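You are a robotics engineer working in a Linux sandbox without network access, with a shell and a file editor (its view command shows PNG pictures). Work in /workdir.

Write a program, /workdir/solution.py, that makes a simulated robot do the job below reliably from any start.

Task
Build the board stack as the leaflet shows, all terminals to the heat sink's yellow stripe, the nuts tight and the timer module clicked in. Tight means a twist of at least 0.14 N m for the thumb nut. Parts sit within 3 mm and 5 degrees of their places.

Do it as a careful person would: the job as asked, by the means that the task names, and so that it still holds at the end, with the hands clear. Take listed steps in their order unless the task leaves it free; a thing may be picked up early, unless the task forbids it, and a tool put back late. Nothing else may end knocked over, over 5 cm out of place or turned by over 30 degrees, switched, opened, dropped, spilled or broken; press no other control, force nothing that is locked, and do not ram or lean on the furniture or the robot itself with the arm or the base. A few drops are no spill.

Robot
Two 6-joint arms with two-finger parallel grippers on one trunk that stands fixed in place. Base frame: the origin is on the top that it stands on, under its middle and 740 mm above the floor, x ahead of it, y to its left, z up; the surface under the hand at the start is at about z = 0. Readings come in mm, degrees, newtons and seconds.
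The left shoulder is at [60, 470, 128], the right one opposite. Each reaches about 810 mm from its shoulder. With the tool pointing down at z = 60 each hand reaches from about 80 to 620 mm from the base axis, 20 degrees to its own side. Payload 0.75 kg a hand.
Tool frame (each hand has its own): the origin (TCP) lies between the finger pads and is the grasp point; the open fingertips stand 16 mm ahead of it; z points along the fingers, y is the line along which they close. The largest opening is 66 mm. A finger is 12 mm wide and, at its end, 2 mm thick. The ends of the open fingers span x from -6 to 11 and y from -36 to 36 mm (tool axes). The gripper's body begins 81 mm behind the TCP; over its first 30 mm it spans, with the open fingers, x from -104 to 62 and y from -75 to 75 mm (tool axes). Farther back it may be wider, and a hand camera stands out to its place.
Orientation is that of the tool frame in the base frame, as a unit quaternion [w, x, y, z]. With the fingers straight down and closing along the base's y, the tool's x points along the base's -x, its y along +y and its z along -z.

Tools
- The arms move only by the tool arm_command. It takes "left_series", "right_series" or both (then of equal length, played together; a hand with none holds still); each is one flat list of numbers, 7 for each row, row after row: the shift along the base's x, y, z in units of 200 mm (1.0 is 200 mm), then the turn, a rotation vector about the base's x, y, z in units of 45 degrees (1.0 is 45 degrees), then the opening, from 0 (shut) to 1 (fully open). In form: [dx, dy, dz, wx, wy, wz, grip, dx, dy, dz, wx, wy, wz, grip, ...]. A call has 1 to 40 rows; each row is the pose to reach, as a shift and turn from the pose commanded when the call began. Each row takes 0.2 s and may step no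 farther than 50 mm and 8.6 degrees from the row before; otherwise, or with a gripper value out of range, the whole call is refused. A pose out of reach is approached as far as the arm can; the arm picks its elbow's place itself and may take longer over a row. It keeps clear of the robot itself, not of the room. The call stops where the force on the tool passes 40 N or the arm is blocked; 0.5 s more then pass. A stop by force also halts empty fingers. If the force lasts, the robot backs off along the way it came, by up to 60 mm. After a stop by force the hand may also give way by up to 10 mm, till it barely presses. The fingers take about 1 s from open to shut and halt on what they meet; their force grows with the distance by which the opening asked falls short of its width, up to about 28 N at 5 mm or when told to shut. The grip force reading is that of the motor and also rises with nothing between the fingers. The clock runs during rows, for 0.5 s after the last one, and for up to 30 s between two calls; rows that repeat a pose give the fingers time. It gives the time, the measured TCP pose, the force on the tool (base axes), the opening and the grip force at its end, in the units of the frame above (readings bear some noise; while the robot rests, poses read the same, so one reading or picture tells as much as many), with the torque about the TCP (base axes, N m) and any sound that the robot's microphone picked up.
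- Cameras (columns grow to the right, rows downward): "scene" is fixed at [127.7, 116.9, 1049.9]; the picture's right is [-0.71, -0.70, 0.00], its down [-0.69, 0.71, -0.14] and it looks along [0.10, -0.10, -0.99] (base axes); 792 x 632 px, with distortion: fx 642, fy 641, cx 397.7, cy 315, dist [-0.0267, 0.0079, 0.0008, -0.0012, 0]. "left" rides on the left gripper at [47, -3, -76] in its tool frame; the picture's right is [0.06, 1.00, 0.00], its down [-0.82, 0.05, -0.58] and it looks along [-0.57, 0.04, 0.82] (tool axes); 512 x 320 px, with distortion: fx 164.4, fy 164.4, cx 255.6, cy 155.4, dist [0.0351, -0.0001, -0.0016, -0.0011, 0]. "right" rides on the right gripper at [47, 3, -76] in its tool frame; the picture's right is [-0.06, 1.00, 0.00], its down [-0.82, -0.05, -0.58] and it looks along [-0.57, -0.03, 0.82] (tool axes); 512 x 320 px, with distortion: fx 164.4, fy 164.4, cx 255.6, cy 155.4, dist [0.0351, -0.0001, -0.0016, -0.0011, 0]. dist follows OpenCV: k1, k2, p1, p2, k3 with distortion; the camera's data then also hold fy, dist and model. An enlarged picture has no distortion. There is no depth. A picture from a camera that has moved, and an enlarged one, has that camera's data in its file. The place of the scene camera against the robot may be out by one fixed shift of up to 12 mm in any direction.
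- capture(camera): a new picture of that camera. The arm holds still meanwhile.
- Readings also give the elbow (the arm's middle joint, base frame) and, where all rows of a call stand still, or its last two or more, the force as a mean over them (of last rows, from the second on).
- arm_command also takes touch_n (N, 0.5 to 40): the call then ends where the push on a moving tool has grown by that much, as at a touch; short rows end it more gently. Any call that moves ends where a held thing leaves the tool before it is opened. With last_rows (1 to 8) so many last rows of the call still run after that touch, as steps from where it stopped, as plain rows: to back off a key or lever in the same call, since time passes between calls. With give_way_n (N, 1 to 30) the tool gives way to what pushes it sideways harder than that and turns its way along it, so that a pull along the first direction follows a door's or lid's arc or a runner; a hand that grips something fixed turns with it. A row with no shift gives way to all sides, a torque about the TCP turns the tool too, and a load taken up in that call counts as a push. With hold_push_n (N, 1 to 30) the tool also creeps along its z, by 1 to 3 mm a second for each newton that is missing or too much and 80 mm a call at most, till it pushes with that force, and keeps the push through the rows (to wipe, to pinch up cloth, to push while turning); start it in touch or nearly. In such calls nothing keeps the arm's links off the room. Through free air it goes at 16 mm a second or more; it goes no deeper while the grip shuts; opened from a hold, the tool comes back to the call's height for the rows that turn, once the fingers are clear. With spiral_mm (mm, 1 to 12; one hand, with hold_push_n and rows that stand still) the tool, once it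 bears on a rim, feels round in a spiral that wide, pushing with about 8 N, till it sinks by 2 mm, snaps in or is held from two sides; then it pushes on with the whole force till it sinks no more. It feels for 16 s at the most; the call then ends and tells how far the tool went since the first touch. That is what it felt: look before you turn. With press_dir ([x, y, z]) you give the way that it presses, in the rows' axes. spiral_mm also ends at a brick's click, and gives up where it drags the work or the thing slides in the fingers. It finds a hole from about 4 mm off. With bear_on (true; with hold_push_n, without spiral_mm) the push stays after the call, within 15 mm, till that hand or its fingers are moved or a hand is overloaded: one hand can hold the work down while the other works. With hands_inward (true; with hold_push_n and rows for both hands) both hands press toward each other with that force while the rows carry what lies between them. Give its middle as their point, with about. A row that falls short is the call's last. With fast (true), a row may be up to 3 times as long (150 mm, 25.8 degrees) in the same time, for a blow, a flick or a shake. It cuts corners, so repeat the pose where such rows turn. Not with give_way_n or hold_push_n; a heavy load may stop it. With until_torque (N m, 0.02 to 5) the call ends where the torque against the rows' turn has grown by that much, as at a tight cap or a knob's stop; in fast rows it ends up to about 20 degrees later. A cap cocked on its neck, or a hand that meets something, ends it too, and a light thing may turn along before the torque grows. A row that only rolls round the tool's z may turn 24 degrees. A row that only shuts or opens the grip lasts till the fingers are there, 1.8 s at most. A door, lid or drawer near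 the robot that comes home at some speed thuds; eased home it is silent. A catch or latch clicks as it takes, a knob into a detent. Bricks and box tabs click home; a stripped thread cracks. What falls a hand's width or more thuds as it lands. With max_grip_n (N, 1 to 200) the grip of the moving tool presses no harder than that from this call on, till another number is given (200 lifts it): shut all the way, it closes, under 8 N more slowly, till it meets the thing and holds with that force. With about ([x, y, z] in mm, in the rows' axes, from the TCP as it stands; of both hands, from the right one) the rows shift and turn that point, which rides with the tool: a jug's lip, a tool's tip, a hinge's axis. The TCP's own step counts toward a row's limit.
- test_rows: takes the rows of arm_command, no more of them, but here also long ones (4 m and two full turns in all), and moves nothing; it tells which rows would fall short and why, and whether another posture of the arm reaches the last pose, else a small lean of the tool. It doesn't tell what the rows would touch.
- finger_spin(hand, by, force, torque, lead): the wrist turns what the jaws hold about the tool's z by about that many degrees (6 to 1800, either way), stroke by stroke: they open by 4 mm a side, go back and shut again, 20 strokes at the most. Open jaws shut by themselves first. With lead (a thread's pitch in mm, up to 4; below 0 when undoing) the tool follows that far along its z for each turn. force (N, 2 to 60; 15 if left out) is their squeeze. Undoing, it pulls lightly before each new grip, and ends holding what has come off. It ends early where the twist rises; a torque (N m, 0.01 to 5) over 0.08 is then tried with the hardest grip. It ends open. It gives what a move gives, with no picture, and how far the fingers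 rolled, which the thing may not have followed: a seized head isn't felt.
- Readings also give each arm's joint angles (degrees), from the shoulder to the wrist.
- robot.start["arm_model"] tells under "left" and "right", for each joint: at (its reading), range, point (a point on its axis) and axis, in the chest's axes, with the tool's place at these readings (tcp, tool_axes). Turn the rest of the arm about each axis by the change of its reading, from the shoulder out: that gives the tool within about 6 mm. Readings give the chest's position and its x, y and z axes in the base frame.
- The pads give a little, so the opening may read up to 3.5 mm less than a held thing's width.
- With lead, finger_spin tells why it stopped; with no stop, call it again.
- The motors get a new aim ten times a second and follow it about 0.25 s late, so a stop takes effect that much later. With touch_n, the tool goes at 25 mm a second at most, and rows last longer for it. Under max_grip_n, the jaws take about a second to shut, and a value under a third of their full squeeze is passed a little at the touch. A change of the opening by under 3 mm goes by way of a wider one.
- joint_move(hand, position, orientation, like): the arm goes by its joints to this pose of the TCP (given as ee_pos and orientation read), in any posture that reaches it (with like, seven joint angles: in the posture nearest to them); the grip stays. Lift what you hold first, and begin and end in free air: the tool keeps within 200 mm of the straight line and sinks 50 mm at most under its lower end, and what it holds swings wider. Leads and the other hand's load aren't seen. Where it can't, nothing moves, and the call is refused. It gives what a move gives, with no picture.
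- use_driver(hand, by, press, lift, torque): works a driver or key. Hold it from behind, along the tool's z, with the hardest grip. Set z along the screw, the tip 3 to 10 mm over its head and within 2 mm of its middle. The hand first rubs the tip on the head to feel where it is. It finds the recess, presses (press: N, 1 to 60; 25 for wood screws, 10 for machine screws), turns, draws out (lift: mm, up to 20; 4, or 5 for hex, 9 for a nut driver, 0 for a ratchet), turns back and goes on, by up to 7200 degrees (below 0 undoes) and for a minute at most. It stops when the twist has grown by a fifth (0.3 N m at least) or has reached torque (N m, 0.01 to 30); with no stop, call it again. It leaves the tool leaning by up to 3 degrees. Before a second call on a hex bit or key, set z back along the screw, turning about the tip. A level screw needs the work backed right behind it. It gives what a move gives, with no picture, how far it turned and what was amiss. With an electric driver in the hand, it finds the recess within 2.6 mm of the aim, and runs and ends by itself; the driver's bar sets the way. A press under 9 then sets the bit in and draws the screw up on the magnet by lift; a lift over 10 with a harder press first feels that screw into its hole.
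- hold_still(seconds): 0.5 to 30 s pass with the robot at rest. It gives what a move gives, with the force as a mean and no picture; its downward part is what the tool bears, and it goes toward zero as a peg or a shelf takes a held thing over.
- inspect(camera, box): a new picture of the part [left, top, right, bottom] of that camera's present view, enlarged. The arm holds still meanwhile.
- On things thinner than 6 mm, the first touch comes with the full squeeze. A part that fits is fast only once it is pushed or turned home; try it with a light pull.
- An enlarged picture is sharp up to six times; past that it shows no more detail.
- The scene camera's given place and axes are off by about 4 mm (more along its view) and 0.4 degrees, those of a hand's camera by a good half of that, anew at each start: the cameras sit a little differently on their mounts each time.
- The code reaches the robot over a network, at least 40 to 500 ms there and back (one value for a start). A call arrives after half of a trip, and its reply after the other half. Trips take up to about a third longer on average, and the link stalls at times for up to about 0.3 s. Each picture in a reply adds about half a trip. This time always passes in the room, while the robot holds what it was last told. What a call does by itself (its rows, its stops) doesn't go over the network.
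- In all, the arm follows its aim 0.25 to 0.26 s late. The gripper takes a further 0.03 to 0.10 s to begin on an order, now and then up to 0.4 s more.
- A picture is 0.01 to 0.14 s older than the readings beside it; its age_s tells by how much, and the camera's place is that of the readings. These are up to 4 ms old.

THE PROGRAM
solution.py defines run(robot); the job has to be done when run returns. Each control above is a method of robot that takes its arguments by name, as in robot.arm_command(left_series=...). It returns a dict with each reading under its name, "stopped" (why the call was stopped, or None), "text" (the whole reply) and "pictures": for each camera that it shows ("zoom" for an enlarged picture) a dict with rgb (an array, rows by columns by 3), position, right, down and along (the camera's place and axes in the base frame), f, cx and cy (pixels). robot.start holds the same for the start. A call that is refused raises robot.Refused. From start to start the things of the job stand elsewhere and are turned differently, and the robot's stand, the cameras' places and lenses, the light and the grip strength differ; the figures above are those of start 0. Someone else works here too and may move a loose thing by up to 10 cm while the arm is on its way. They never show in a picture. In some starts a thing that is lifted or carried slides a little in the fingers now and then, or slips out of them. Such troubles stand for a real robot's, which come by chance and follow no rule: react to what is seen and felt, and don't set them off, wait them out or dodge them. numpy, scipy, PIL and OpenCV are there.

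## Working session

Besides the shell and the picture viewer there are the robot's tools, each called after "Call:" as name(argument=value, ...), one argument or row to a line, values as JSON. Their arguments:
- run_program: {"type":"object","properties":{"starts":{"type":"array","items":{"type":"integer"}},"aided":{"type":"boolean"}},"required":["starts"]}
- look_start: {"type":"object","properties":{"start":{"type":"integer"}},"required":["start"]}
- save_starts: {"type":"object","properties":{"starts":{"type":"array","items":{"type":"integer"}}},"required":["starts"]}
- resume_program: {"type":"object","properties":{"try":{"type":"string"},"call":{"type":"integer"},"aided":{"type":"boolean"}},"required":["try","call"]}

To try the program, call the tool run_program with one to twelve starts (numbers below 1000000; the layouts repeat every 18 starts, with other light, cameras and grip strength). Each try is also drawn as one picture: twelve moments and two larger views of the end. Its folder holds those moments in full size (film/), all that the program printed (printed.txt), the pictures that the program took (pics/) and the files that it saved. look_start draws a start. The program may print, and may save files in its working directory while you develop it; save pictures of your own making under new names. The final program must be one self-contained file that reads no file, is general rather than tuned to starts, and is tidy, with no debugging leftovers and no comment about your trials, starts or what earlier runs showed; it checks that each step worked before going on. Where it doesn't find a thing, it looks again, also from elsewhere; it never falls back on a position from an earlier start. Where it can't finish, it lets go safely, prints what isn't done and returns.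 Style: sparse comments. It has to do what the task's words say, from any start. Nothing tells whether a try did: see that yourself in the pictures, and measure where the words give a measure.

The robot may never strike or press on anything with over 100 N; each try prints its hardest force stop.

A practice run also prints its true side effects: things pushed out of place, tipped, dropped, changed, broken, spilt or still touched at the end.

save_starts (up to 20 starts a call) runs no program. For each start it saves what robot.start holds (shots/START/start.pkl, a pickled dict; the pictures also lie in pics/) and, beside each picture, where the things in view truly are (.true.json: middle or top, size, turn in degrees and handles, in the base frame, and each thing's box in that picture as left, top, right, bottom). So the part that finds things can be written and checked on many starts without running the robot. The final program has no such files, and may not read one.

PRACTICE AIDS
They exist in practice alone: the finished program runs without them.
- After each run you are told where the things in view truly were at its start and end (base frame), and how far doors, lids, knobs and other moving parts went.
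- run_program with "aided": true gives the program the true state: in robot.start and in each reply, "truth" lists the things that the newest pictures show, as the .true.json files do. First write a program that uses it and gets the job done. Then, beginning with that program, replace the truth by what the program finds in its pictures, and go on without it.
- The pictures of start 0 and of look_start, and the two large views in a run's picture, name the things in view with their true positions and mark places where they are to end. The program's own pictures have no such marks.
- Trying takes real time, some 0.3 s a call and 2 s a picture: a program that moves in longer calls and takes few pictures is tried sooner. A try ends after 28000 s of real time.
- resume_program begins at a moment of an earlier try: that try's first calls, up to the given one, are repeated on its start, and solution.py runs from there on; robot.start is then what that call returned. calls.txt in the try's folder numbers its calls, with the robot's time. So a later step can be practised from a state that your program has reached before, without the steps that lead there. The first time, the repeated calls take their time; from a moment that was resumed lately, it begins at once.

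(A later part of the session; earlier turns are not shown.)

```bash
cd /workdir && cat src/45_arm.py
```

```text
class Calibration:
    """Where the tool truly is at given joint readings: an offset at each joint, one at the
    arm's stand and one at the tool, learnt from sightings of the heat sink."""

    SPREAD = np.r_[np.radians([1, 0.5, 0.5, 3, 3, 2]), 14, 14, 3, np.radians([0.5] * 3), 1, 1, 2, np.radians([0.5] * 3)]
    NOISE = np.r_[[0.3] * 3, np.radians([0.1] * 3)]

    def __init__(self, chain):
        self.chain, self.x, self.sightings = chain, np.zeros(18), []
        self.stand, self.tip = self.ends(self.x)

    def ends(self, x):
        return nudged(pose(self.chain.shoulder), x[6:12]) @ pose(-self.chain.shoulder), nudged(pose(), x[12:])

    def tool(self, q, x=None):
        stand, tip = (self.stand, self.tip) if x is None else self.ends(x)
        return stand @ self.chain.tool(q + (self.x if x is None else x)[:6]) @ tip

    def angles(self, T):
        return self.chain.angles(inv(self.stand) @ T @ inv(self.tip)) - self.x[:6]

    def learn(self, q, fit, sink):
        believed = self.tool(q)
        lever = np.eye(6)
        lever[:3, 3:] = np.cross(np.eye(3), believed[:3, 3] - fit.T[:3, 3]).T
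        weight = np.linalg.inv(lever @ np.linalg.solve(fit.info, lever.T) + np.diag(self.NOISE ** 2))
        slope = np.array([offset(self.tool(q, self.x + d), believed) for d in np.diag(self.SPREAD) / 100]).T * 100
        self.sightings.append((q, sink @ inv(fit.T) @ believed, slope, weight))
        for step in range(3):
            A, b = np.eye(18), -self.x / self.SPREAD
            for at, T, J, W in self.sightings:
                miss = offset(T, self.tool(at))
                W = W / (1 + miss @ W @ miss / 40 * (step > 0))
                A, b = A + J.T @ W @ J, b + J.T @ W @ miss
            self.x = self.x + np.linalg.solve(A, b) * self.SPREAD
            self.stand, self.tip = self.ends(self.x)


class Arm:
    """One arm with its camera. Poses are true ones; the joints' sag and friction are allowed for."""

    FRICTION = np.radians([0.22, 1.2, 0.6, 0.25, 0.35, 0.3])
    SHAKE = np.outer(np.linspace(2.0, 0.6, 8) * (-1) ** np.arange(1, 9), FRICTION * [1, 1, -1, 1, 1, 1])

    def __init__(self, robot, hand):
        self.robot, self.hand = robot, hand
        self.chain = Chain(robot.start, hand)
        self.model = Calibration(self.chain)
        self.opening, self.held, self.table, self.sounds = FULL_OPENING, None, None, []
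        self.note(robot.start)
        self.sent = self.command(self.q)
        self.mount = inv(self.chain.tool(self.q)) @ camera_pose(robot.start["pictures"][hand])
        self.lens = straightened(robot.start["pictures"][hand])
        self.slack, self.unsure = 0.75 * self.FRICTION, 0.6

    @property
    def T(self):
        return self.model.tool(self.q)

    def note(self, reply):
        w, x, y, z = reply[self.hand + "_orientation"]
        self.q = self.chain.angles(pose(reply[self.hand + "_ee_pos"], Rotation.from_quat([x, y, z, w]).as_matrix()))
        self.gap, self.torque, self.reply = reply[self.hand + "_finger_gap"], reply[self.hand + "_ft_torque"][2], reply
        self.sounds.append(reply.get("heard"))

    def zone_gap(self, X):
        """How far the points lie outside the zone round this arm's stand, which the robot keeps clear."""
        core = np.abs(X - self.chain.shoulder * (1, 1, 0)) - (21, 21, 52)
        return norm(np.maximum(core, 0), axis=-1) - 93

    def zone_room(self, T):
        if self.zone_gap(T[:3, 3]) > 200:
            return 99
        balls = gripper_balls(FULL_OPENING)[2:]
        return (self.zone_gap(apply(self.chain.tool(self.model.angles(T)), balls[:, :3])) - balls[:, 3]).min()

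    def strain(self, T):
        """How awkward the pose is for the arm; infinite out of reach."""
        q = self.model.angles(T)
        _, _, elbow, twist, wrist, roll = np.degrees(q)
        if self.chain.room(q) < 6 or abs(roll) > 163 or elbow < 22 or wrist < 15 or abs(twist) > 100:
            return np.inf
        excess = np.array([(58 - elbow) / 12, (40 - wrist) / 12, (wrist - 102) / 12, abs(twist) / 70,
                           (18 - self.zone_room(T)) / 4.5])
        return np.square(np.maximum(excess, 0)).sum()

    def roll_to(self, T):
        return abs(self.model.angles(T)[5] - self.q[5])

    def within_reach(self, T):
        """T, drawn towards the shoulder where the arm would be stretched, or away where it would be cramped."""
        inward = unit((self.chain.shoulder - T[:3, 3]) * (1, 1, 0))
        for _ in range(60):
            _, _, elbow, _, wrist, _ = np.degrees(self.model.angles(T))
            if elbow < 32:
                T = shifted(T, 4 * inward)
            elif self.zone_room(T) < 10:
                T = shifted(T, -4 * inward)
            elif wrist > 120:
                T = shifted(T, -4 * inward - 2 * EZ)
            else:
                break
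        return T

    def command(self, q):
        """The pose to ask for, so that the arm sags to these angles."""
        upper, fore = np.sin([q[1], q[1] + q[2]]) * (1.27 if self.held and self.held.kind.is_board else 1)
        return self.chain.tool(q - np.radians([0, 0.37 * upper + 0.85 * fore, 0.55 * fore, 0, 0, 0]))

    def play(self, qs, opening=None, **options):
        """Sends the joint angles as rows; tells why the call stopped, if it did."""
        openings = np.broadcast_to(self.opening if opening is None else opening, len(qs))
        rows, last = [], np.zeros(6)
        for q, gap in zip(qs, openings):
            x = offset(self.command(q), self.sent)
            if norm(x[3:] - last[3:]) > np.pi:
                x[3:] -= 2 * np.pi * unit(x[3:])
            parts = max(norm(x[:3] - last[:3]) / 49, norm(x[3:] - last[3:]) / 0.148) / (3 if options.get("fast") else 1)
            rows += [np.r_[row, gap] for row in np.linspace(last, x, int(parts) + 2)[1:]]
            last = x
        if len(rows) > 40:
            raise Trouble("the arm is too far from where it should be")
        return self.send(rows, **options)

    def send(self, rows, **options):
        series = np.array(rows) / [*[200] * 3, *[np.pi / 4] * 3, FULL_OPENING]
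        self.note(self.robot.arm_command(**{self.hand + "_series": series.ravel().tolist()}, **options))
        self.opening = rows[-1][6]
        self.sent = nudged(self.sent, rows[-1][:6])
        stopped = self.reply["stopped"] or next((key for key in self.reply if "out of reach" in key), None)
        if stopped or "hold_push_n" in options:
            self.sent, self.unsure = self.command(self.q), 1.5
        if self.held and (self.gap < self.held.width - 6 or "left the tool" in str(stopped)):
            part, self.held = self.held, None
            raise Slip(part.kind)
        return stopped

    def keep_free(self, stopped):
        """Checks that a move through free air met nothing."""
        if stopped or norm(self.reply[self.hand + "_ft_force"]) > 24:
            raise Trouble("the arm was stopped on its way")

    def anchor(self, expected):
        """Corrects the pose believed to be commanded, as the joints rest off the expected angles."""
        trust = 1 if np.abs(self.q - expected).max() > np.radians(2.5) else self.unsure / (1 + self.unsure)
        self.sent = self.chain.tool(self.chain.angles(self.sent) + trust * (self.q - expected))
        self.unsure = trust + 0.015

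    def arrive(self, goal):
        """After a stop, the next move through free air tells roughly what pose is commanded."""
        if self.unsure > 1:
            off = self.q - self.model.angles(goal)
            off -= np.clip(off, -self.FRICTION / 2, self.FRICTION / 2)
            self.sent, self.unsure = self.chain.tool(self.chain.angles(self.sent) + off), 1

    def leading(self, qs):
        """The angles moved ahead, each joint's way, by the play that friction gives it."""
        steps = np.diff([self.q, *qs], axis=0)
        lead, out = np.zeros(6), []
        for q, step in zip(qs, steps):
            lead = np.clip(lead + step / np.radians(0.06), -1, 1)
            out.append(q + lead * self.slack)
        return out

    def line(self, goal, step):
        x = offset(goal, self.T)
        n = int(max(norm(x[:3]), 200 * norm(x[3:])) / step) + 1
        return [self.model.angles(nudged(self.T, x * k)) for k in np.linspace(0, 1, min(n, 30) + 1)[1:]]

    def glide(self, goal, step=15, opening=None, **options):
        """Goes straight to goal, by step mm a row."""
        qs = self.leading(self.line(goal, step))
        return self.play([*qs, qs[-1]], opening, **options)

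    def descend(self, goal):
        """Glides down through free air from a settled pose, and learns the joints' play from where it ends."""
        q = self.model.angles(goal)
        way = np.sign(q - self.q) * (np.abs(q - self.q) > np.radians(0.4))
        self.keep_free(self.glide(goal, 8))
        self.slack = np.clip(self.slack - 0.2 * way * (self.q - q), 0.3 * self.FRICTION, 1.3 * self.FRICTION)

    def settle(self, goal, miss=lambda: 0, tries=4):
        """Shakes the friction out of the joints till the tool rests at goal, with miss() under 1."""
        q = self.model.angles(goal)
        for _ in range(tries):
            self.keep_free(self.play([*self.line(goal, 30)[:-1], *(q + self.SHAKE), q]))
            self.anchor(q)
            if miss() < 1:
                break
            self.unsure += 0.1

    def miss(self, goal, within, axes=None):
        """How far the tool is from goal, as a share of what is allowed along each of its axes."""
        return norm(offset(self.T, goal)[:3] @ (goal[:3, :3] if axes is None else axes) / within)

    def reach(self, goal, within):
        """Settles at goal unless the tool is near enough; tells the miss."""
        if self.miss(goal, within) > 1:
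            self.settle(goal, lambda: self.miss(goal, within))
        return self.miss(goal, within)

    def line_up(self, goal, within):
        """Settles at goal before a descent, which will not mend a miss across the arm's plane."""
        self.settle(goal, lambda: self.miss(goal, (4, within, 10), rot(EZ * self.q[0])))

    def grip(self, opening):
        self.send([np.r_[np.zeros(6), opening]])

    def bear_down(self, push, rows, **options):
        self.send([np.r_[np.zeros(6), self.opening]] * rows, hold_push_n=push, **options)

    def seek(self, push, width):
        """Bears down and feels round for the way in, then pushes on till the part sinks no more."""
        self.bear_down(push, 5, spiral_mm=width, press_dir=[0, 0, -1])

    def spin(self, by):
        """Turns the held part about the line from the wrist through it."""
        hand = self.chain.length[2] * self.sent[:3, 2]
        axis = unit(hand + self.sent[:3, :3] @ apply(self.model.tip, self.held.p))
        self.send([np.r_[turn(axis, a) @ hand - hand, axis * np.radians(a), self.opening]
                   for a in np.linspace(0, by, int(abs(by) / 20) + 2)[1:]], fast=True)

    def relax(self):
        self.play([self.q])

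    def wait(self, seconds):
        self.note(self.robot.hold_still(seconds=seconds))

    def bend(self):
        """Gets a straight elbow bent the right way, which rows cannot be relied on to do."""
        change = np.array([0, -32, 50, 0, -18, 0])
        for attempt in range(12):
            if self.q[2] > np.radians(14):
                return
            if attempt:
                self.play([self.q], fast=True)
            goal = self.command(self.q + np.radians(change))
            like = self.reply[self.hand + "_joint angles"] + np.insert(change, 2, 0)
            quaternion = np.roll(Rotation.from_matrix(goal[:3, :3]).as_quat(), 1)
            self.note(self.robot.joint_move(hand=self.hand, position=goal[:3, 3].tolist(),
                                            orientation=quaternion.tolist(), like=like.tolist()))
            self.sent, self.unsure = goal, 0.6
        raise Trouble("the elbow will not bend")

    def blockers(self):
        hidden = [(fingers_shape(self.gap), self.T, 0.3)]
        return hidden + ([(self.held.kind.shape, self.T @ self.held.T, 2)] if self.held else [])

    def look(self, points, blockers=()):
        """An enlarged view that takes in the points."""
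        uv = View.pixels(self.lens, self.T @ self.mount, points)
        size = np.array(self.lens["rgb"].shape[1::-1])
        low, high = np.clip(uv.min(0), 0, size), np.clip(uv.max(0), 0, size)
        span = size * np.clip(((high - low) / size).max(), 1 / 6, 1)
        corner = np.clip((low + high - span) / 2, 0, size - span)
        reply = self.robot.inspect(camera=self.hand, box=[int(v) for v in (*corner, *(corner + span))])
        self.sounds.append(reply.get("heard"))
        return View(reply["pictures"]["zoom"], self.T @ self.mount, [*self.blockers(), *blockers])

    def find_fingers(self):
        """Corrects the camera's place on the hand by where it sees the fingertips."""
        shape = fingertips_shape(self.gap)
        view = self.look(apply(self.T, around(FINGERTIP, (12, self.gap / 2 + 16, 8))))
        view.blockers = []
        starts = [view.slide(shape, shifted(self.T, d * view.T[:3, 2]), 7) for d in (0, -4, 4, -8, 8, -12, 12)]
        fits = [Fit([view], shape, self.T, (8, 8, 8, 0.02, 0.02, 1), 2, T, view.T[:3, :3]) for T in starts]
        fit = max(fits, key=lambda f: f.share)
        if fit.share > 0.65:
            self.mount = inv(fit.T) @ view.T
        return fit.share > 0.8


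class Wrench:
    """The fingers round a thumb nut, turning about its stud in strokes that keep off the board's fittings."""

    REACH, LOOSE, LIGHT, FIRM = 45, 26.0, 17.5, 13.0

    def __init__(self, arm, seat, flip):
        self.arm, self.axis = arm, seat @ pose(4 * EZ, turn(EZ, flip) @ DOWN)
        # The tool leans so that the wrist lies on the stud's axis: shoulder and elbow then stand still.
        pads, wrist = np.array([3.2, 0, 13]), apply(inv(arm.model.tip), -arm.chain.length[2] * EZ)
        self.hold = pose(R=swing(unit(pads - wrist), EZ)) @ pose(-pads)

    def at(self, degrees):
        return self.axis @ pose(R=turn(EZ, degrees)) @ self.hold

    def sweep(self, plan, **options):
        """Goes by rows of angle and opening; tells why the call stopped, if it did."""
        angles, openings = zip(*plan)
        stopped = self.arm.play([self.arm.model.angles(self.at(a)) for a in angles], openings, fast=True, **options)
        if self.arm.gap < min(openings[-1], self.LIGHT) + 0.7:
            raise Trouble("the fingers lost the thumb nut")
        return stopped

    def engage(self):
        self.arm.settle(shifted(self.at(self.REACH), 20 * EZ))
        self.arm.descend(self.at(self.REACH))
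        self.arm.settle(self.at(self.REACH))

    def recentre(self):
        """Sets the fingers anew if they have wandered; tells the angle at which they stand."""
        now = np.clip(heading((inv(self.axis) @ self.arm.T)[:3, 0]), -self.REACH, self.REACH)
        if self.arm.miss(self.at(now), (2.4, 2.4, 3)) > 1:
            self.arm.grip(self.LOOSE + 4)
            self.arm.reach(self.at(now), (1.3, 1.3, 2.2))
        return now

    def run_down(self, turns):
        """Spins the nut with a light grip, stopping well short of so many turns."""
        back = np.linspace(self.REACH, -self.REACH, 5)
        for _ in range(int((turns - 1.2) / 0.9)):
            self.recentre()
            if self.sweep(4 * ([(a, self.LOOSE) for a in back] + [(a, self.LIGHT) for a in -back])):
                break

    def take_hold(self, degrees, opening):
        now = self.recentre()
        self.sweep([(a, self.LOOSE) for a in (now, *np.linspace(now, degrees, 5))] + [(degrees, opening)])

    def twist(self):
        """Turns the nut with the firmest grip; gives the twist that it took, less the wrist's friction."""
        self.take_hold(-36, 0)
        readings = [0]
        for a in range(-32, 29, 4):
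            self.sweep([(a, 0)])
            readings.append(self.arm.torque)
            taken = np.mean(sorted(readings)[-2:]) - 0.03
            if taken > 1.7 * TIGHT or self.arm.miss(self.at(a), (3.5, 3.5, 5)) > 1:
                break
        return taken

    def make_tight(self):
        twists = 0
        for _ in range(24):
            self.take_hold(-self.REACH, self.FIRM)
            stroke = [(a, self.FIRM) for a in np.linspace(-self.REACH, self.REACH, 7)[1:]]
            if self.sweep(stroke, until_torque=0.09) or self.arm.torque > 0.12:
                if self.twist() > TIGHT:
                    return True
                twists += 1
                if twists == 6:
                    break
        return False
```

```bash
cd /workdir && cat src/50_world.py
```

```text
# ---------------------------------------------------------------- the workplace

class World:
    """What is known of the table: the fixed things, the stack so far and the loose parts."""

    def __init__(self, sink, shoulders, loose):
        self.sink, self.stack, self.leaflet = sink, Shape(), None
        self.stands, self.base = stands_shape(shoulders), pose()
        self.parts, self.mistakes, self.loose, self.fallen = [], [], loose, None
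        self.bare, self.deck = np.zeros(len(TABLE), bool), SINK_TOP

    def fixed(self):
        """Shapes with their poses and the distance to keep from them."""
        return [(SINK, self.sink, 2), (self.stack, self.sink, 2), (LEAFLET, self.leaflet, 14),
                (self.stands, self.base, 12), (WALL, self.sink, 25)]

    def add_to_stack(self, kind, at):
        self.stack.include(kind.shape, at)
        self.loose.remove(kind)
        self.deck = at[2] if kind.is_board else self.deck
        if kind not in self.loose:
            self.parts = [p for p in self.parts if p.kind is not kind]

    def possible(self, view, X):
        """Whether something seen at these points can be a loose part."""
        hidden = [shape.hides(apply(inv(T), X), apply(inv(T), view.T[:3, 3]), 0) for shape, T, _ in self.fixed()]
        return self.open_table(X) & ~np.any(hidden, 0)

    def on_bench(self, X):
        return (np.abs(apply(inv(self.sink), X)[..., :2]) + 25 < BENCH_HALF).all(-1)

    def open_table(self, X):
        back, aside, _ = apply(inv(self.leaflet), X).T
        return self.on_bench(X) & ((back < -12) | (np.abs(aside) > 212 + back / 5))

    def take_in(self, colours):
        """Brings the loose parts up to date with a view; gives those that it shows."""
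        view, shown = colours.view, []
        bare = colours.share(colours.bare, TABLE)
        self.bare = np.where(np.isnan(bare), self.bare, bare == 1)
        self.parts = [p for p in self.parts if p.fitted or not (p.kind.is_board and colours.bare_under(p))]
        for new in colours.parts(self.loose, self.fallen, lambda X: self.possible(view, X)):
            same = [p for p in self.parts if p.kind is new.kind and p not in shown]
            apart = [norm(view.at_height(view.project(new.p), p.p[2]) - p.p) for p in same]
            if same and min(apart) < (45 if new.kind.is_board else 18):
                old = same[np.argmin(apart)]
                if not old.fitted or min(apart) > (16 if new.kind.is_board else 6):
                    old.T, old.fitted = new.T, False
                new = old
            elif not any(p.kind.radius > new.kind.radius and p.hides(new.p, view)
                         for p in self.parts if p.kind.is_board or p in shown):
                self.parts.append(new)
            else:
                continue
            shown.append(new)
        self.parts = [p for p in self.parts if p.fitted or p in shown or not any(other.covers(p) for other in shown)]
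        return shown

    def forget_boards(self, view, shown):
        """Drops the boards guessed at that the view would show whole, but does not."""
        self.parts = [p for p in self.parts if p.fitted or p in shown
                      or not (p.kind.is_board and view.shows(apply(p.T, p.kind.hull)).all())]

    def mounted(self, T):
        """Whether a part at T is one of the stack, or sits on a stud."""
        p = apply(inv(self.sink), T[:3, 3])
        return self.stack.depth(p[None])[0] < 2 or norm(STUDS - p[:2], axis=1).min() < 5

    def over_deck(self, T):
        return (np.abs(apply(inv(self.sink), T[:3, 3])[:2]) < TAN.hull.max(0)[:2]).all()

    def landing(self, view, p):
        """Where the view's line of sight to the table at p first comes down on something."""
        X = np.array([view.at_height(view.project(p), z) for z in range(120, 0, -3)])
        things = [(SINK, self.sink), (self.stack, self.sink)]
        things += [(part.kind.shape, part.T) for part in self.parts if part.kind.is_board]
        touches = np.any([shape.depth(apply(inv(T), X)) < 1.5 for shape, T in things], 0)
        return X[touches.argmax()] if touches.any() else p

    def doubt(self, part):
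        wrong = sum(kind is part.kind and norm((p - part.p)[:2]) < 15 for kind, p in self.mistakes)
        return 6 * part.tries + (0 if part.fitted else 1 + 20 * wrong)

    def gaps(self, tool, balls, but=None):
        """How far the tool's balls are from each thing nearby, with the distance wanted."""
        balls = np.c_[apply(tool, balls[:, :3]), balls[:, 3]]
        near = [p for p in self.parts if p is not but
                and (norm(balls[:, :3] - p.p, axis=1) - balls[:, 3]).min() < p.kind.radius + 20]
        things = self.fixed() + [(p.kind.shape, p.T, 5) for p in near]
        gaps = [((shape.depth(apply(inv(T), balls[:, :3])) - balls[:, 3]).min(), wanted) for shape, T, wanted in things]
        bulky = balls[:, 3] > 12
        return np.array(gaps + [((balls[bulky, 2] - balls[bulky, 3]).min(), 22)])

    def crowding(self, T, gap, but=None):
        """A cost for the gripper being near other things."""
        have, wanted = self.gaps(T, gripper_balls(round(gap)), but).T
        return (6 * np.clip(1 - have / wanted, 0, 1) ** 2 + 6 * np.maximum(-have, 0)).sum()

    def overhang(self, T):
        """A cost for the gripper's body being low over a place that is not known to be bare."""
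        balls = gripper_balls(FULL_OPENING)
        X = apply(T, balls[:, :3])
        low = X[(balls[:, 3] > 12) & (X[:, 2] - balls[:, 3] < 34)]
        if not len(low):
            return 0
        return min((~self.bare[norm((TABLE - low.mean(0))[:, :2], axis=1) < 40]).sum() / 4, 7)

    def headroom(self, X):
        """How far these points must rise to clear the studs, if they are over the heat sink."""
        over = SINK.depth(apply(inv(self.sink), X * (1, 1, 0))) < 5
        return STUD_TOP + 20 - X[:, 2].min() if over.any() else 0

    def hover(self, arm, T):
        """The nearest pose at or over T that is in reach and has room for the open fingers."""
        def room(over):
            return min(self.gaps(over, gripper_balls(FULL_OPENING))[:, 0].min(), 12)

        best = max((arm.within_reach(shifted(T, rise * EZ)) for rise in range(0, 120, 10)), key=room)
        if room(best) < -4:
            raise Trouble("there is no room for the hand")
        return best

    def route(self, arm, goal):
        """Joint angles along an arc to goal that keeps clear of everything known, and the room at each."""
        balls = gripper_balls(round(arm.gap))
        if arm.held:
            balls = np.vstack([balls, np.c_[apply(arm.held.T, arm.held.kind.hull), np.zeros(len(arm.held.kind.hull))]])

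        def room(T):
            X = apply(T, balls[:, :3])
            to_stand = min(arm.zone_room(T), arm.zone_gap(X[2:]).min())
            return np.array([self.gaps(T, balls)[:, 0].min(), X[:, 2].min(), to_stand])

        start, q = arm.T, arm.model.angles(goal)
        distance = norm(goal[:3, 3] - start[:3, 3])
        length = max(distance, 230 * np.abs(q - arm.q).max())
        s = np.linspace(0, 1, int(length / 22) + 4)
        swung = np.array([arm.model.tool(arm.q + k * (q - arm.q)) for k in s])
        growth = distance * np.array([0.3, 1.0, 0.3])
        needed = np.minimum(room(start) + np.outer(s, growth), room(goal) + np.outer(1 - s, growth))
        needed = np.minimum(needed - 2, (22, 64, 30))
        line = start[:3, 3] + np.outer(s, goal[:3, 3] - start[:3, 3])
        inward = unit((arm.chain.shoulder - line) * (1, 1, 0))
        best = -np.inf, None, None
        least_rise = min(norm((goal - start)[:2, 3]) / 4, 35) * (line[:, 2].min() < 180)
        bulges = itertools.product(least_rise + np.array([0, 30, 70, 120]), (0, 40, 100, 180, -30, -70), (0, 50, 110))
        for rise, pull, ahead in sorted(bulges, key=norm):
            X, pull = (line, pull) if pull >= 0 else (swung[:, :3, 3], pull + 30)
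            X = X + (rise * EZ + pull * inward + ahead * EX) * np.sqrt(4 * s * (1 - s))[:, None]
            path = [pose(p, T[:3, :3]) for p, T in zip(X, swung)]
            qs = np.array([arm.model.angles(T) for T in path])
            if np.abs(np.diff(qs, axis=0)).max() > 0.8 or qs[1:, 2].min() < 0.3:
                continue
            if min(map(arm.chain.room, qs)) < min(3, arm.chain.room(arm.q), arm.chain.room(q)) - 0.5:
                continue
            rooms = np.array([room(T) for T in path])
            spare = (rooms - needed).min()
            if spare > best[0]:
                best = spare, qs, rooms[:, 0]
            if spare >= 0:
                break
        if best[0] < -14:
            raise Trouble("there is no free way for the arm")
        return best[1:]

    def free_spots(self, kind, yaws):
        """Spots on the table with room for such a part, and for each at which of the yaws there is."""
        half, reach = (38, 55) if kind.is_board else (0, kind.radius + 24)
        X = TABLE.reshape(-1, len(np.unique(TABLE[:, 0])), 3)
        bare = cv2.medianBlur(self.bare.reshape(X.shape[:2]).astype(np.uint8), 3)
        clear = (cv2.distanceTransform(np.pad(bare, 1), cv2.DIST_L2, 3)[1:-1, 1:-1] * CELL > reach) & (X[..., 0] > 20)
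        for shape, T in [f[:2] for f in self.fixed()] + [(p.kind.shape, p.T) for p in self.parts]:
            clear[clear] = shape.depth(apply(inv(T), X[clear])) > reach
        ends = np.round([turn(EZ, yaw)[1::-1, 0] * half / CELL for yaw in yaws]).astype(int)
        free = np.dstack([clear & np.roll(clear, end, (0, 1)) & np.roll(clear, -end, (0, 1)) for end in ends])[::4, ::4]
        return X[::4, ::4][free.any(2)], free[free.any(2)]


def grasp(kind, T, spin, lean):
    """The tool's pose on a part at T: spun about the part's axis, leaning about the line of closing."""
    R = T[:3, :3] @ turn(EZ, spin) @ turn(EY, lean) @ DOWN
    point = kind.grip * (1, 1, np.cos(np.radians(lean))) if kind is SPACER else kind.grip
    point = point + kind.is_board * 0.06 * abs(lean) * EZ
    tool = pose(apply(T, point) - R @ PADS, R)
    floor = apply(T, kind.hull)[:, 2].min() + 2
    return shifted(tool, EZ * max(floor - apply(tool, around(FINGERTIP, (5, 0, 0)))[:, 2].min(), 0))


def small_part_holds(part):
    """Holds for a small part that lies badly, from above or by its ends: an extra cost, the tool's pose,
    the width, and the part's pose at its new place."""
    kind, rest = part.kind, shifted(part.T, -part.p)
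    for spin, lean, along in itertools.product(kind.spins, range(45, 316, 15), (0, -8, 8) if kind is SPACER else (0,)):
        tool = grasp(kind, part.T @ pose(along * EZ), spin, lean)
        if tool[2, 2] < -0.85 and abs(tool[2, 1]) < 0.2:
            yield 40 + 30 * tool[2, 2] + abs(along) / 10, tool, kind.width(turn(EZ, spin)[:, 1]), rest
    if kind.is_round and abs(part.T[2, 2]) < 0.3:
        across = pose(part.p - 3 * EZ, turn(EZ, heading(part.T[:3, 2]) + 90))
        for spin, lean in itertools.product((0, 180), range(-30, 31, 10)):
            yield (lean / 16) ** 2, grasp(kind, across, spin, lean), kind.foot + kind.top, rest


def board_holds(part):
    """The same for a board: off its middle, across a raised edge and the fitting beside it,
    by the edge that stands up or, upside down, by its sides."""
    def across(a, b):
        return np.add(a, b) / 2, np.degrees(np.arctan2(b[2] - a[2], b[1] - a[1])), (0, 20), norm(np.subtract(b, a))

    inner, fitting = {TAN: (-1, 15.3), GREEN: (1, 15.3), BLUE: (2.5, SOCKET_TOP)}[part.kind]
    for side, spin in itertools.product((-1, 1), (0, 180)):
        for extra, point, roll, leans, width, rest in (
                (0, (32 * side, -1.3, 10), 0, (0, 20, 35), 50.6, pose()),
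                (3, *across((0, inner, fitting), (0, 29, -PCB)), pose()),
                (3, *across((0, -29, -PCB), (0, -14, 11.7)), pose()),
                (0, (0, -20, 4.75), 90, (0, 25), 13.9, pose(14 * EY, turn(EX, -60))),
                (0, (0, 16, (fitting - PCB) / 2), -90, (0, 25), fitting + PCB, pose(-14 * EY, turn(EX, 60))),
                (0, (50 * side, 0, 1), 180, (45, 35), 58, pose(-52 * side * EX, turn(EY, -75 * side))),
                (20, (15 * side, 0, 1), 180, (0, 25), 58, pose(R=turn(EX, 180)))):
            for rank, lean in enumerate(leans):
                hold = pose(point, turn(EX, roll) @ turn(EY, lean * side) @ turn(EZ, spin) @ DOWN) @ pose(-PADS)
                yield extra + 2 * rank, part.T @ hold, width, rest


def at_rest(kind, T):
    """The pose nearest to T in which a part rests on the table; a steep board only stands on its edge."""
    R = T[:3, :3]
    if kind.is_round and abs(R[2, 2]) < 0.7:
        R = swing(R[:, 2], unit(R[:, 2] * (1, 1, 0))) @ R
    elif not kind.is_board or abs(R[2, 2]) > 0.75:
        up = R[:, 2 if kind.is_board else np.abs(R[2]).argmax()]
        R = swing(up * np.sign(up[2]), EZ) @ R
    return pose((*T[:2, 3], -(kind.hull @ R[2]).min()), R)


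def equivalent_poses(kind, T):
    """The poses that a part at T cannot be told from; a round part lying down gets a level y axis."""
    if kind.is_round and abs(T[2, 2]) < 0.8:
        y = unit(np.cross(EZ, T[:3, 2]))
        T = pose(T[:3, 3], np.c_[np.cross(y, T[:3, 2]), y, T[:3, 2]])
    return [T, T @ pose(R=turn(EY, 180))] if kind is SPACER else [T]


class Move:
    """A way to carry a part: the arm and its tool's pose at either end."""

    def __init__(self, cost=np.inf, arm=None, pick=None, put=None, width=0, stopover=False):
        self.cost, self.arm, self.pick, self.put, self.width, self.stopover = cost, arm, pick, put, width, stopover

    def __lt__(self, other):
        return self.cost < other.cost


class Planner:
    def __init__(self, world, arms):
        self.world, self.arms = world, arms

    def awkwardness(self, arm, tool, rise, gap, but=None):
        """A cost for working with the tool at this pose, and so far above it."""
        high = shifted(tool, rise * EZ)
        cost = max(arm.strain(tool), arm.strain(high))
        if cost < np.inf:
            cost += self.world.crowding(tool, gap, but) + self.world.crowding(high, gap, but) / 2
        return cost

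    def holds(self, arm, part, T, lean, rise):
        """For each spin with which the arm can hold the part at T and lift it by rise: cost, spin, tool pose."""
        kind, found = part.kind, []
        gap = min(kind.widths[1] + kind.room, FULL_OPENING)
        for spin in kind.spins:
            tool = grasp(kind, T, spin, lean)
            if tool[2, 2] < -0.4 and abs(tool[2, 1]) < (0.2 if kind.is_round else 0.5):
                found.append((self.awkwardness(arm, tool, rise, gap, part), spin, tool))
        return [hold for hold in found if hold[0] < np.inf]

    def direct(self, part, T, goal, clutter=lambda tool, gap: 0):
        """The best way to bring the part from T to goal in one grasp."""
        kind, best = part.kind, Move()
        on_stack = goal[2, 3] > SINK_TOP
        rise = max(STUD_TOP + kind.foot - goal[2, 3], 6) + 8 if on_stack else 20
        tilts = [angle(P[:3, 2], EZ) for P in (T, goal)]
        middle = 45 * round(sum(min(t, 180 - t) if kind is SPACER else t for t in tilts) / 90)
        leans = [middle + d for d in ((0, 10, -10, 20, -20) if middle else (0, 10, 20, 30))]
        screwed = kind is NUT and on_stack
        if screwed:
            leans = [0]
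        for lean, sign, arm in itertools.product(leans, (1, -1), self.arms):
            base = ((lean - middle) / 16) ** 2
            if kind is SPACER:  # seen end on, its tilt in the fingers cannot be measured
                base += (max(22 - angle(turn(EY, sign * lean) @ DOWN @ (arm.mount[:3, 3] - FINGERTIP), EZ), 0) / 6) ** 2
            if base + 1 >= best.cost or (lean, sign) == (0, -1):
                continue
            picks = [hold for P in equivalent_poses(kind, T) for hold in self.holds(arm, part, P, sign * lean, 30)]
            puts = self.holds(arm, part, goal, sign * lean, rise) if picks else []
            rolls = [arm.chain.limits[5, 0] if screwed else arm.model.angles(tool)[5] for _, _, tool in puts]
            for first, spin, pick in picks:
                width, roll = kind.width(turn(EZ, spin)[:, 1]), arm.model.angles(pick)[5]
                first += base + clutter(pick, width + kind.room) + 0.4 * abs(roll - arm.q[5])
                for (second, end_spin, put), end_roll in zip(puts, rolls):
                    cost = first + second + 0.3 * abs(end_roll - roll)
                    if cost < best.cost and (kind.is_round or spin == end_spin):
                        best = Move(cost, arm, pick, put, width)
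        return best

    def handy_places(self, kind, giver, taker, step=30):
        """Free places, turned by steps, where one arm can lay a part down and the other, or the same, can take it."""
        yaws = np.arange(0, 360, step)
        spots, free = self.world.free_spots(kind, yaws)
        there, back = (norm((spots - arm.chain.shoulder)[:, :2], axis=1) for arm in (giver, taker))
        cost = (np.maximum(there - 480, 0) / 70) ** 2 + (np.maximum(np.abs(back - 410) - 50, 0) / 40) ** 2
        cost += (norm(spots - self.world.sink[:3, 3], axis=1) / 450) ** 6 - 2 * free.mean(1)
        for shape, T, _ in self.world.fixed():
            cost += (np.maximum(110 - shape.depth(apply(inv(T), spots + 20 * EZ)), 0) / 50) ** 2
        for _ in range(5 if kind.is_board else 3):
            if np.isfinite(cost).any():
                best = cost.argmin()
                cost[norm(spots - spots[best], axis=1) < 70] = np.inf
                yield from (pose(spots[best], turn(EZ, yaw)) for yaw in yaws[free[best]])

    def stopovers(self, part, goal):
        """Poses on the table that bring the part nearer to its goal, or more upright."""
        kind = part.kind
        if part.T[2, 2] < -0.7 and kind is not SPACER:
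            R, step = turn(EY, 90), 30
        else:
            R, step = np.eye(3), 360 if kind.is_round else 45
        giver, taker = (min(self.arms, key=lambda arm: norm(arm.chain.shoulder - p)) for p in (part.p, goal[:3, 3]))
        return [at_rest(kind, place @ pose(R=R)) for place in self.handy_places(kind, giver, taker, step)]

    def into_the_open(self, part, clutter):
        """The best way to take a part that lies badly, and set it down where it can be taken as usual."""
        kind, best = part.kind, Move()
        holds = list(board_holds(part) if kind.is_board else small_part_holds(part))
        for arm in self.arms:
            places = list(self.handy_places(kind, arm, arm))
            for extra, pick, width, rest in holds:
                gap = min(width + kind.room, FULL_OPENING)
                if pick[2, 2] > -0.5 or apply(pick, around(FINGERTIP, (5, gap / 2, 0)))[:, 2].min() < 0:
                    continue
                cost = 25 + extra + self.awkwardness(arm, pick, 30, gap, part) + clutter(pick, gap)
                for place in places if cost < best.cost else ():
                    put = at_rest(kind, place @ rest) @ inv(part.T) @ pick
                    onward = self.awkwardness(arm, put, 30, gap) + arm.model.angles(put)[5] ** 4 / 8
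                    best = min(best, Move(cost + onward, arm, pick, put, width, True))
        return best

    def refuge(self, arm):
        """The handiest pose in which to lay the held part down again."""
        part = arm.held
        R = (arm.T @ part.T)[:3, :3]
        tilted = pose(R=turn(EZ, -heading(R[:, 0])) @ R)
        rests = [at_rest(part.kind, place @ tilted) for place in self.handy_places(part.kind, arm, arm)]
        return min([part.home, *rests], key=lambda T: self.awkwardness(arm, T @ inv(part.T), 30, arm.gap + 14)
                   + 0.4 * arm.roll_to(T @ inv(part.T)) + 3 * (T is part.home))

    def best(self, part, goal, clutter):
        if part.kind.is_board and part.T[2, 2] < 0.25:
            return self.into_the_open(part, clutter)
        best = self.direct(part, part.T, goal, clutter)
        for stop in self.stopovers(part, goal) if best.cost > 16 else ():
            move = self.direct(part, part.T, stop, clutter)
            if move.cost + 10 < best.cost:
                onward = goal if stop[2, 2] > 0.7 else pose((*stop[:2, 3], part.kind.foot))
                move.cost += 10 + self.direct(part, stop, onward).cost
                move.stopover = True
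                best = min(best, move)
        return min(best, self.into_the_open(part, clutter)) if best.cost > 25 else best
```

```bash
cd /workdir && dev/l.sh 045_start112 345 480 150 | grep -E "STOPPED|TROUBLE|plan|SAB|sab|done|step" | head -50; cat src/40_kin.py
```

```text
 598.9 c351 STOPPED short ["row 31 (row 31: the arm would meet the robot's body; short by 4.0 mm and 3.0 degrees)"]
 598.9 c351 TROUBLE Trouble('the arm was stopped on its way') 
 620.0 c360 STOPPED short ["row 18 (row 18: the arm would meet the robot's body; short by 3.0 mm and 3.0 degrees)"]
 620.0 c360 plan spacer [330. 70. 4.] left 17.15 leans 25 65 [171. -73. 81.]
 627.0 c363 plan spacer [330. 70. 5.] left 15.36 leans 25 65 [171. -73. 81.]
 645.6 c371 STOPPED short ["row 32 (row 32: the arm would meet the robot's body; short by 6.0 mm and 4.0 degrees)"]
 645.6 c371 TROUBLE Trouble('the arm was stopped on its way') 
 667.3 c380 STOPPED short ["row 19 (row 19: the arm would meet the robot's body; short by 7.0 mm and 5.0 degrees)"]
 793.0 c458 plan spacer [329. 70. 5.] left 16.39 leans 25 65 [171. -73. 81.]
 799.1 c460 plan spacer [330. 71. 5.] left 15.35 leans 25 65 [171. -73. 81.]
 819.9 c469 STOPPED short ["row 31 (row 31: the arm would meet the robot's body; short by 5.0 mm and 5.0 degrees)"]
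 819.9 c469 TROUBLE Trouble('the arm was stopped on its way') 
 822.7 c471 TROUBLE None 
 825.5 c473 TROUBLE None 
 828.3 c475 TROUBLE None 
# ---------------------------------------------------------------- arms

class Chain:
    """An arm's kinematics. Its angles: azimuth, shoulder, elbow, forearm roll, wrist, tool roll."""

    def __init__(self, start, hand):
        model, moving = start["arm_model"][hand], [0, 1, 3, 4, 5, 6]
        chest = pose(start["chest position"], np.array(start["chest axes"]).T)
        point = apply(chest, model["point"])[moving]
        axis = np.array(model["axis"])[moving] @ chest[:3, :3].T
        tool = chest @ pose(model["tcp"], Rotation.from_matrix(np.array(model["tool_axes"]).T).as_matrix())
        self.shoulder = point[1]
        self.length = norm([point[2] - point[1], point[4] - point[2], tool[:3, 3] - point[4]], axis=1)
        q = self.angles(tool)
        side = np.cross(EZ, point[4] - point[1])
        sign = np.sign((axis * [EZ, side, side, point[4] - point[2], side, tool[:3, 2]]).sum(1))
        room = np.radians(np.array(model["range"]) - np.array(model["at"])[:, None])[moving]
        self.limits = np.sort(q[:, None] + sign[:, None] * room)

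    def angles(self, T):
        a, b, c = self.length
        w = T[:3, 3] - c * T[:3, 2] - self.shoulder
        elbow = np.arccos(np.clip((w @ w - a * a - b * b) / (2 * a * b), -1, 1))
        azimuth = np.arctan2(w[1], w[0])
        lift = np.arctan2(norm(w[:2]), w[2]) - np.arctan2(b * np.sin(elbow), a + b * np.cos(elbow))
        W = (rot(EZ * azimuth) @ rot(EY * (lift + elbow))).T @ T[:3, :3]
        return np.array([azimuth, lift, elbow, np.arctan2(W[1, 2], W[0, 2]),
                         np.arccos(np.clip(W[2, 2], -1, 1)), np.arctan2(W[2, 1], -W[2, 0])])

    def room(self, q):
        """The degrees left to the nearest end of a joint's range."""
        return np.degrees(np.minimum(q - self.limits[:, 0], self.limits[:, 1] - q).min())

    def tool(self, q):
        base = rot(EZ * q[0])
        elbow = self.shoulder + (base @ rot(EY * q[1]))[:, 2] * self.length[0]
        R = base @ rot(EY * (q[1] + q[2]))
        wrist = elbow + R[:, 2] * self.length[1]
        R = R @ rot(EZ * q[3]) @ rot(EY * q[4]) @ rot(EZ * q[5])
        return pose(wrist + R[:, 2] * self.length[2], R)
```

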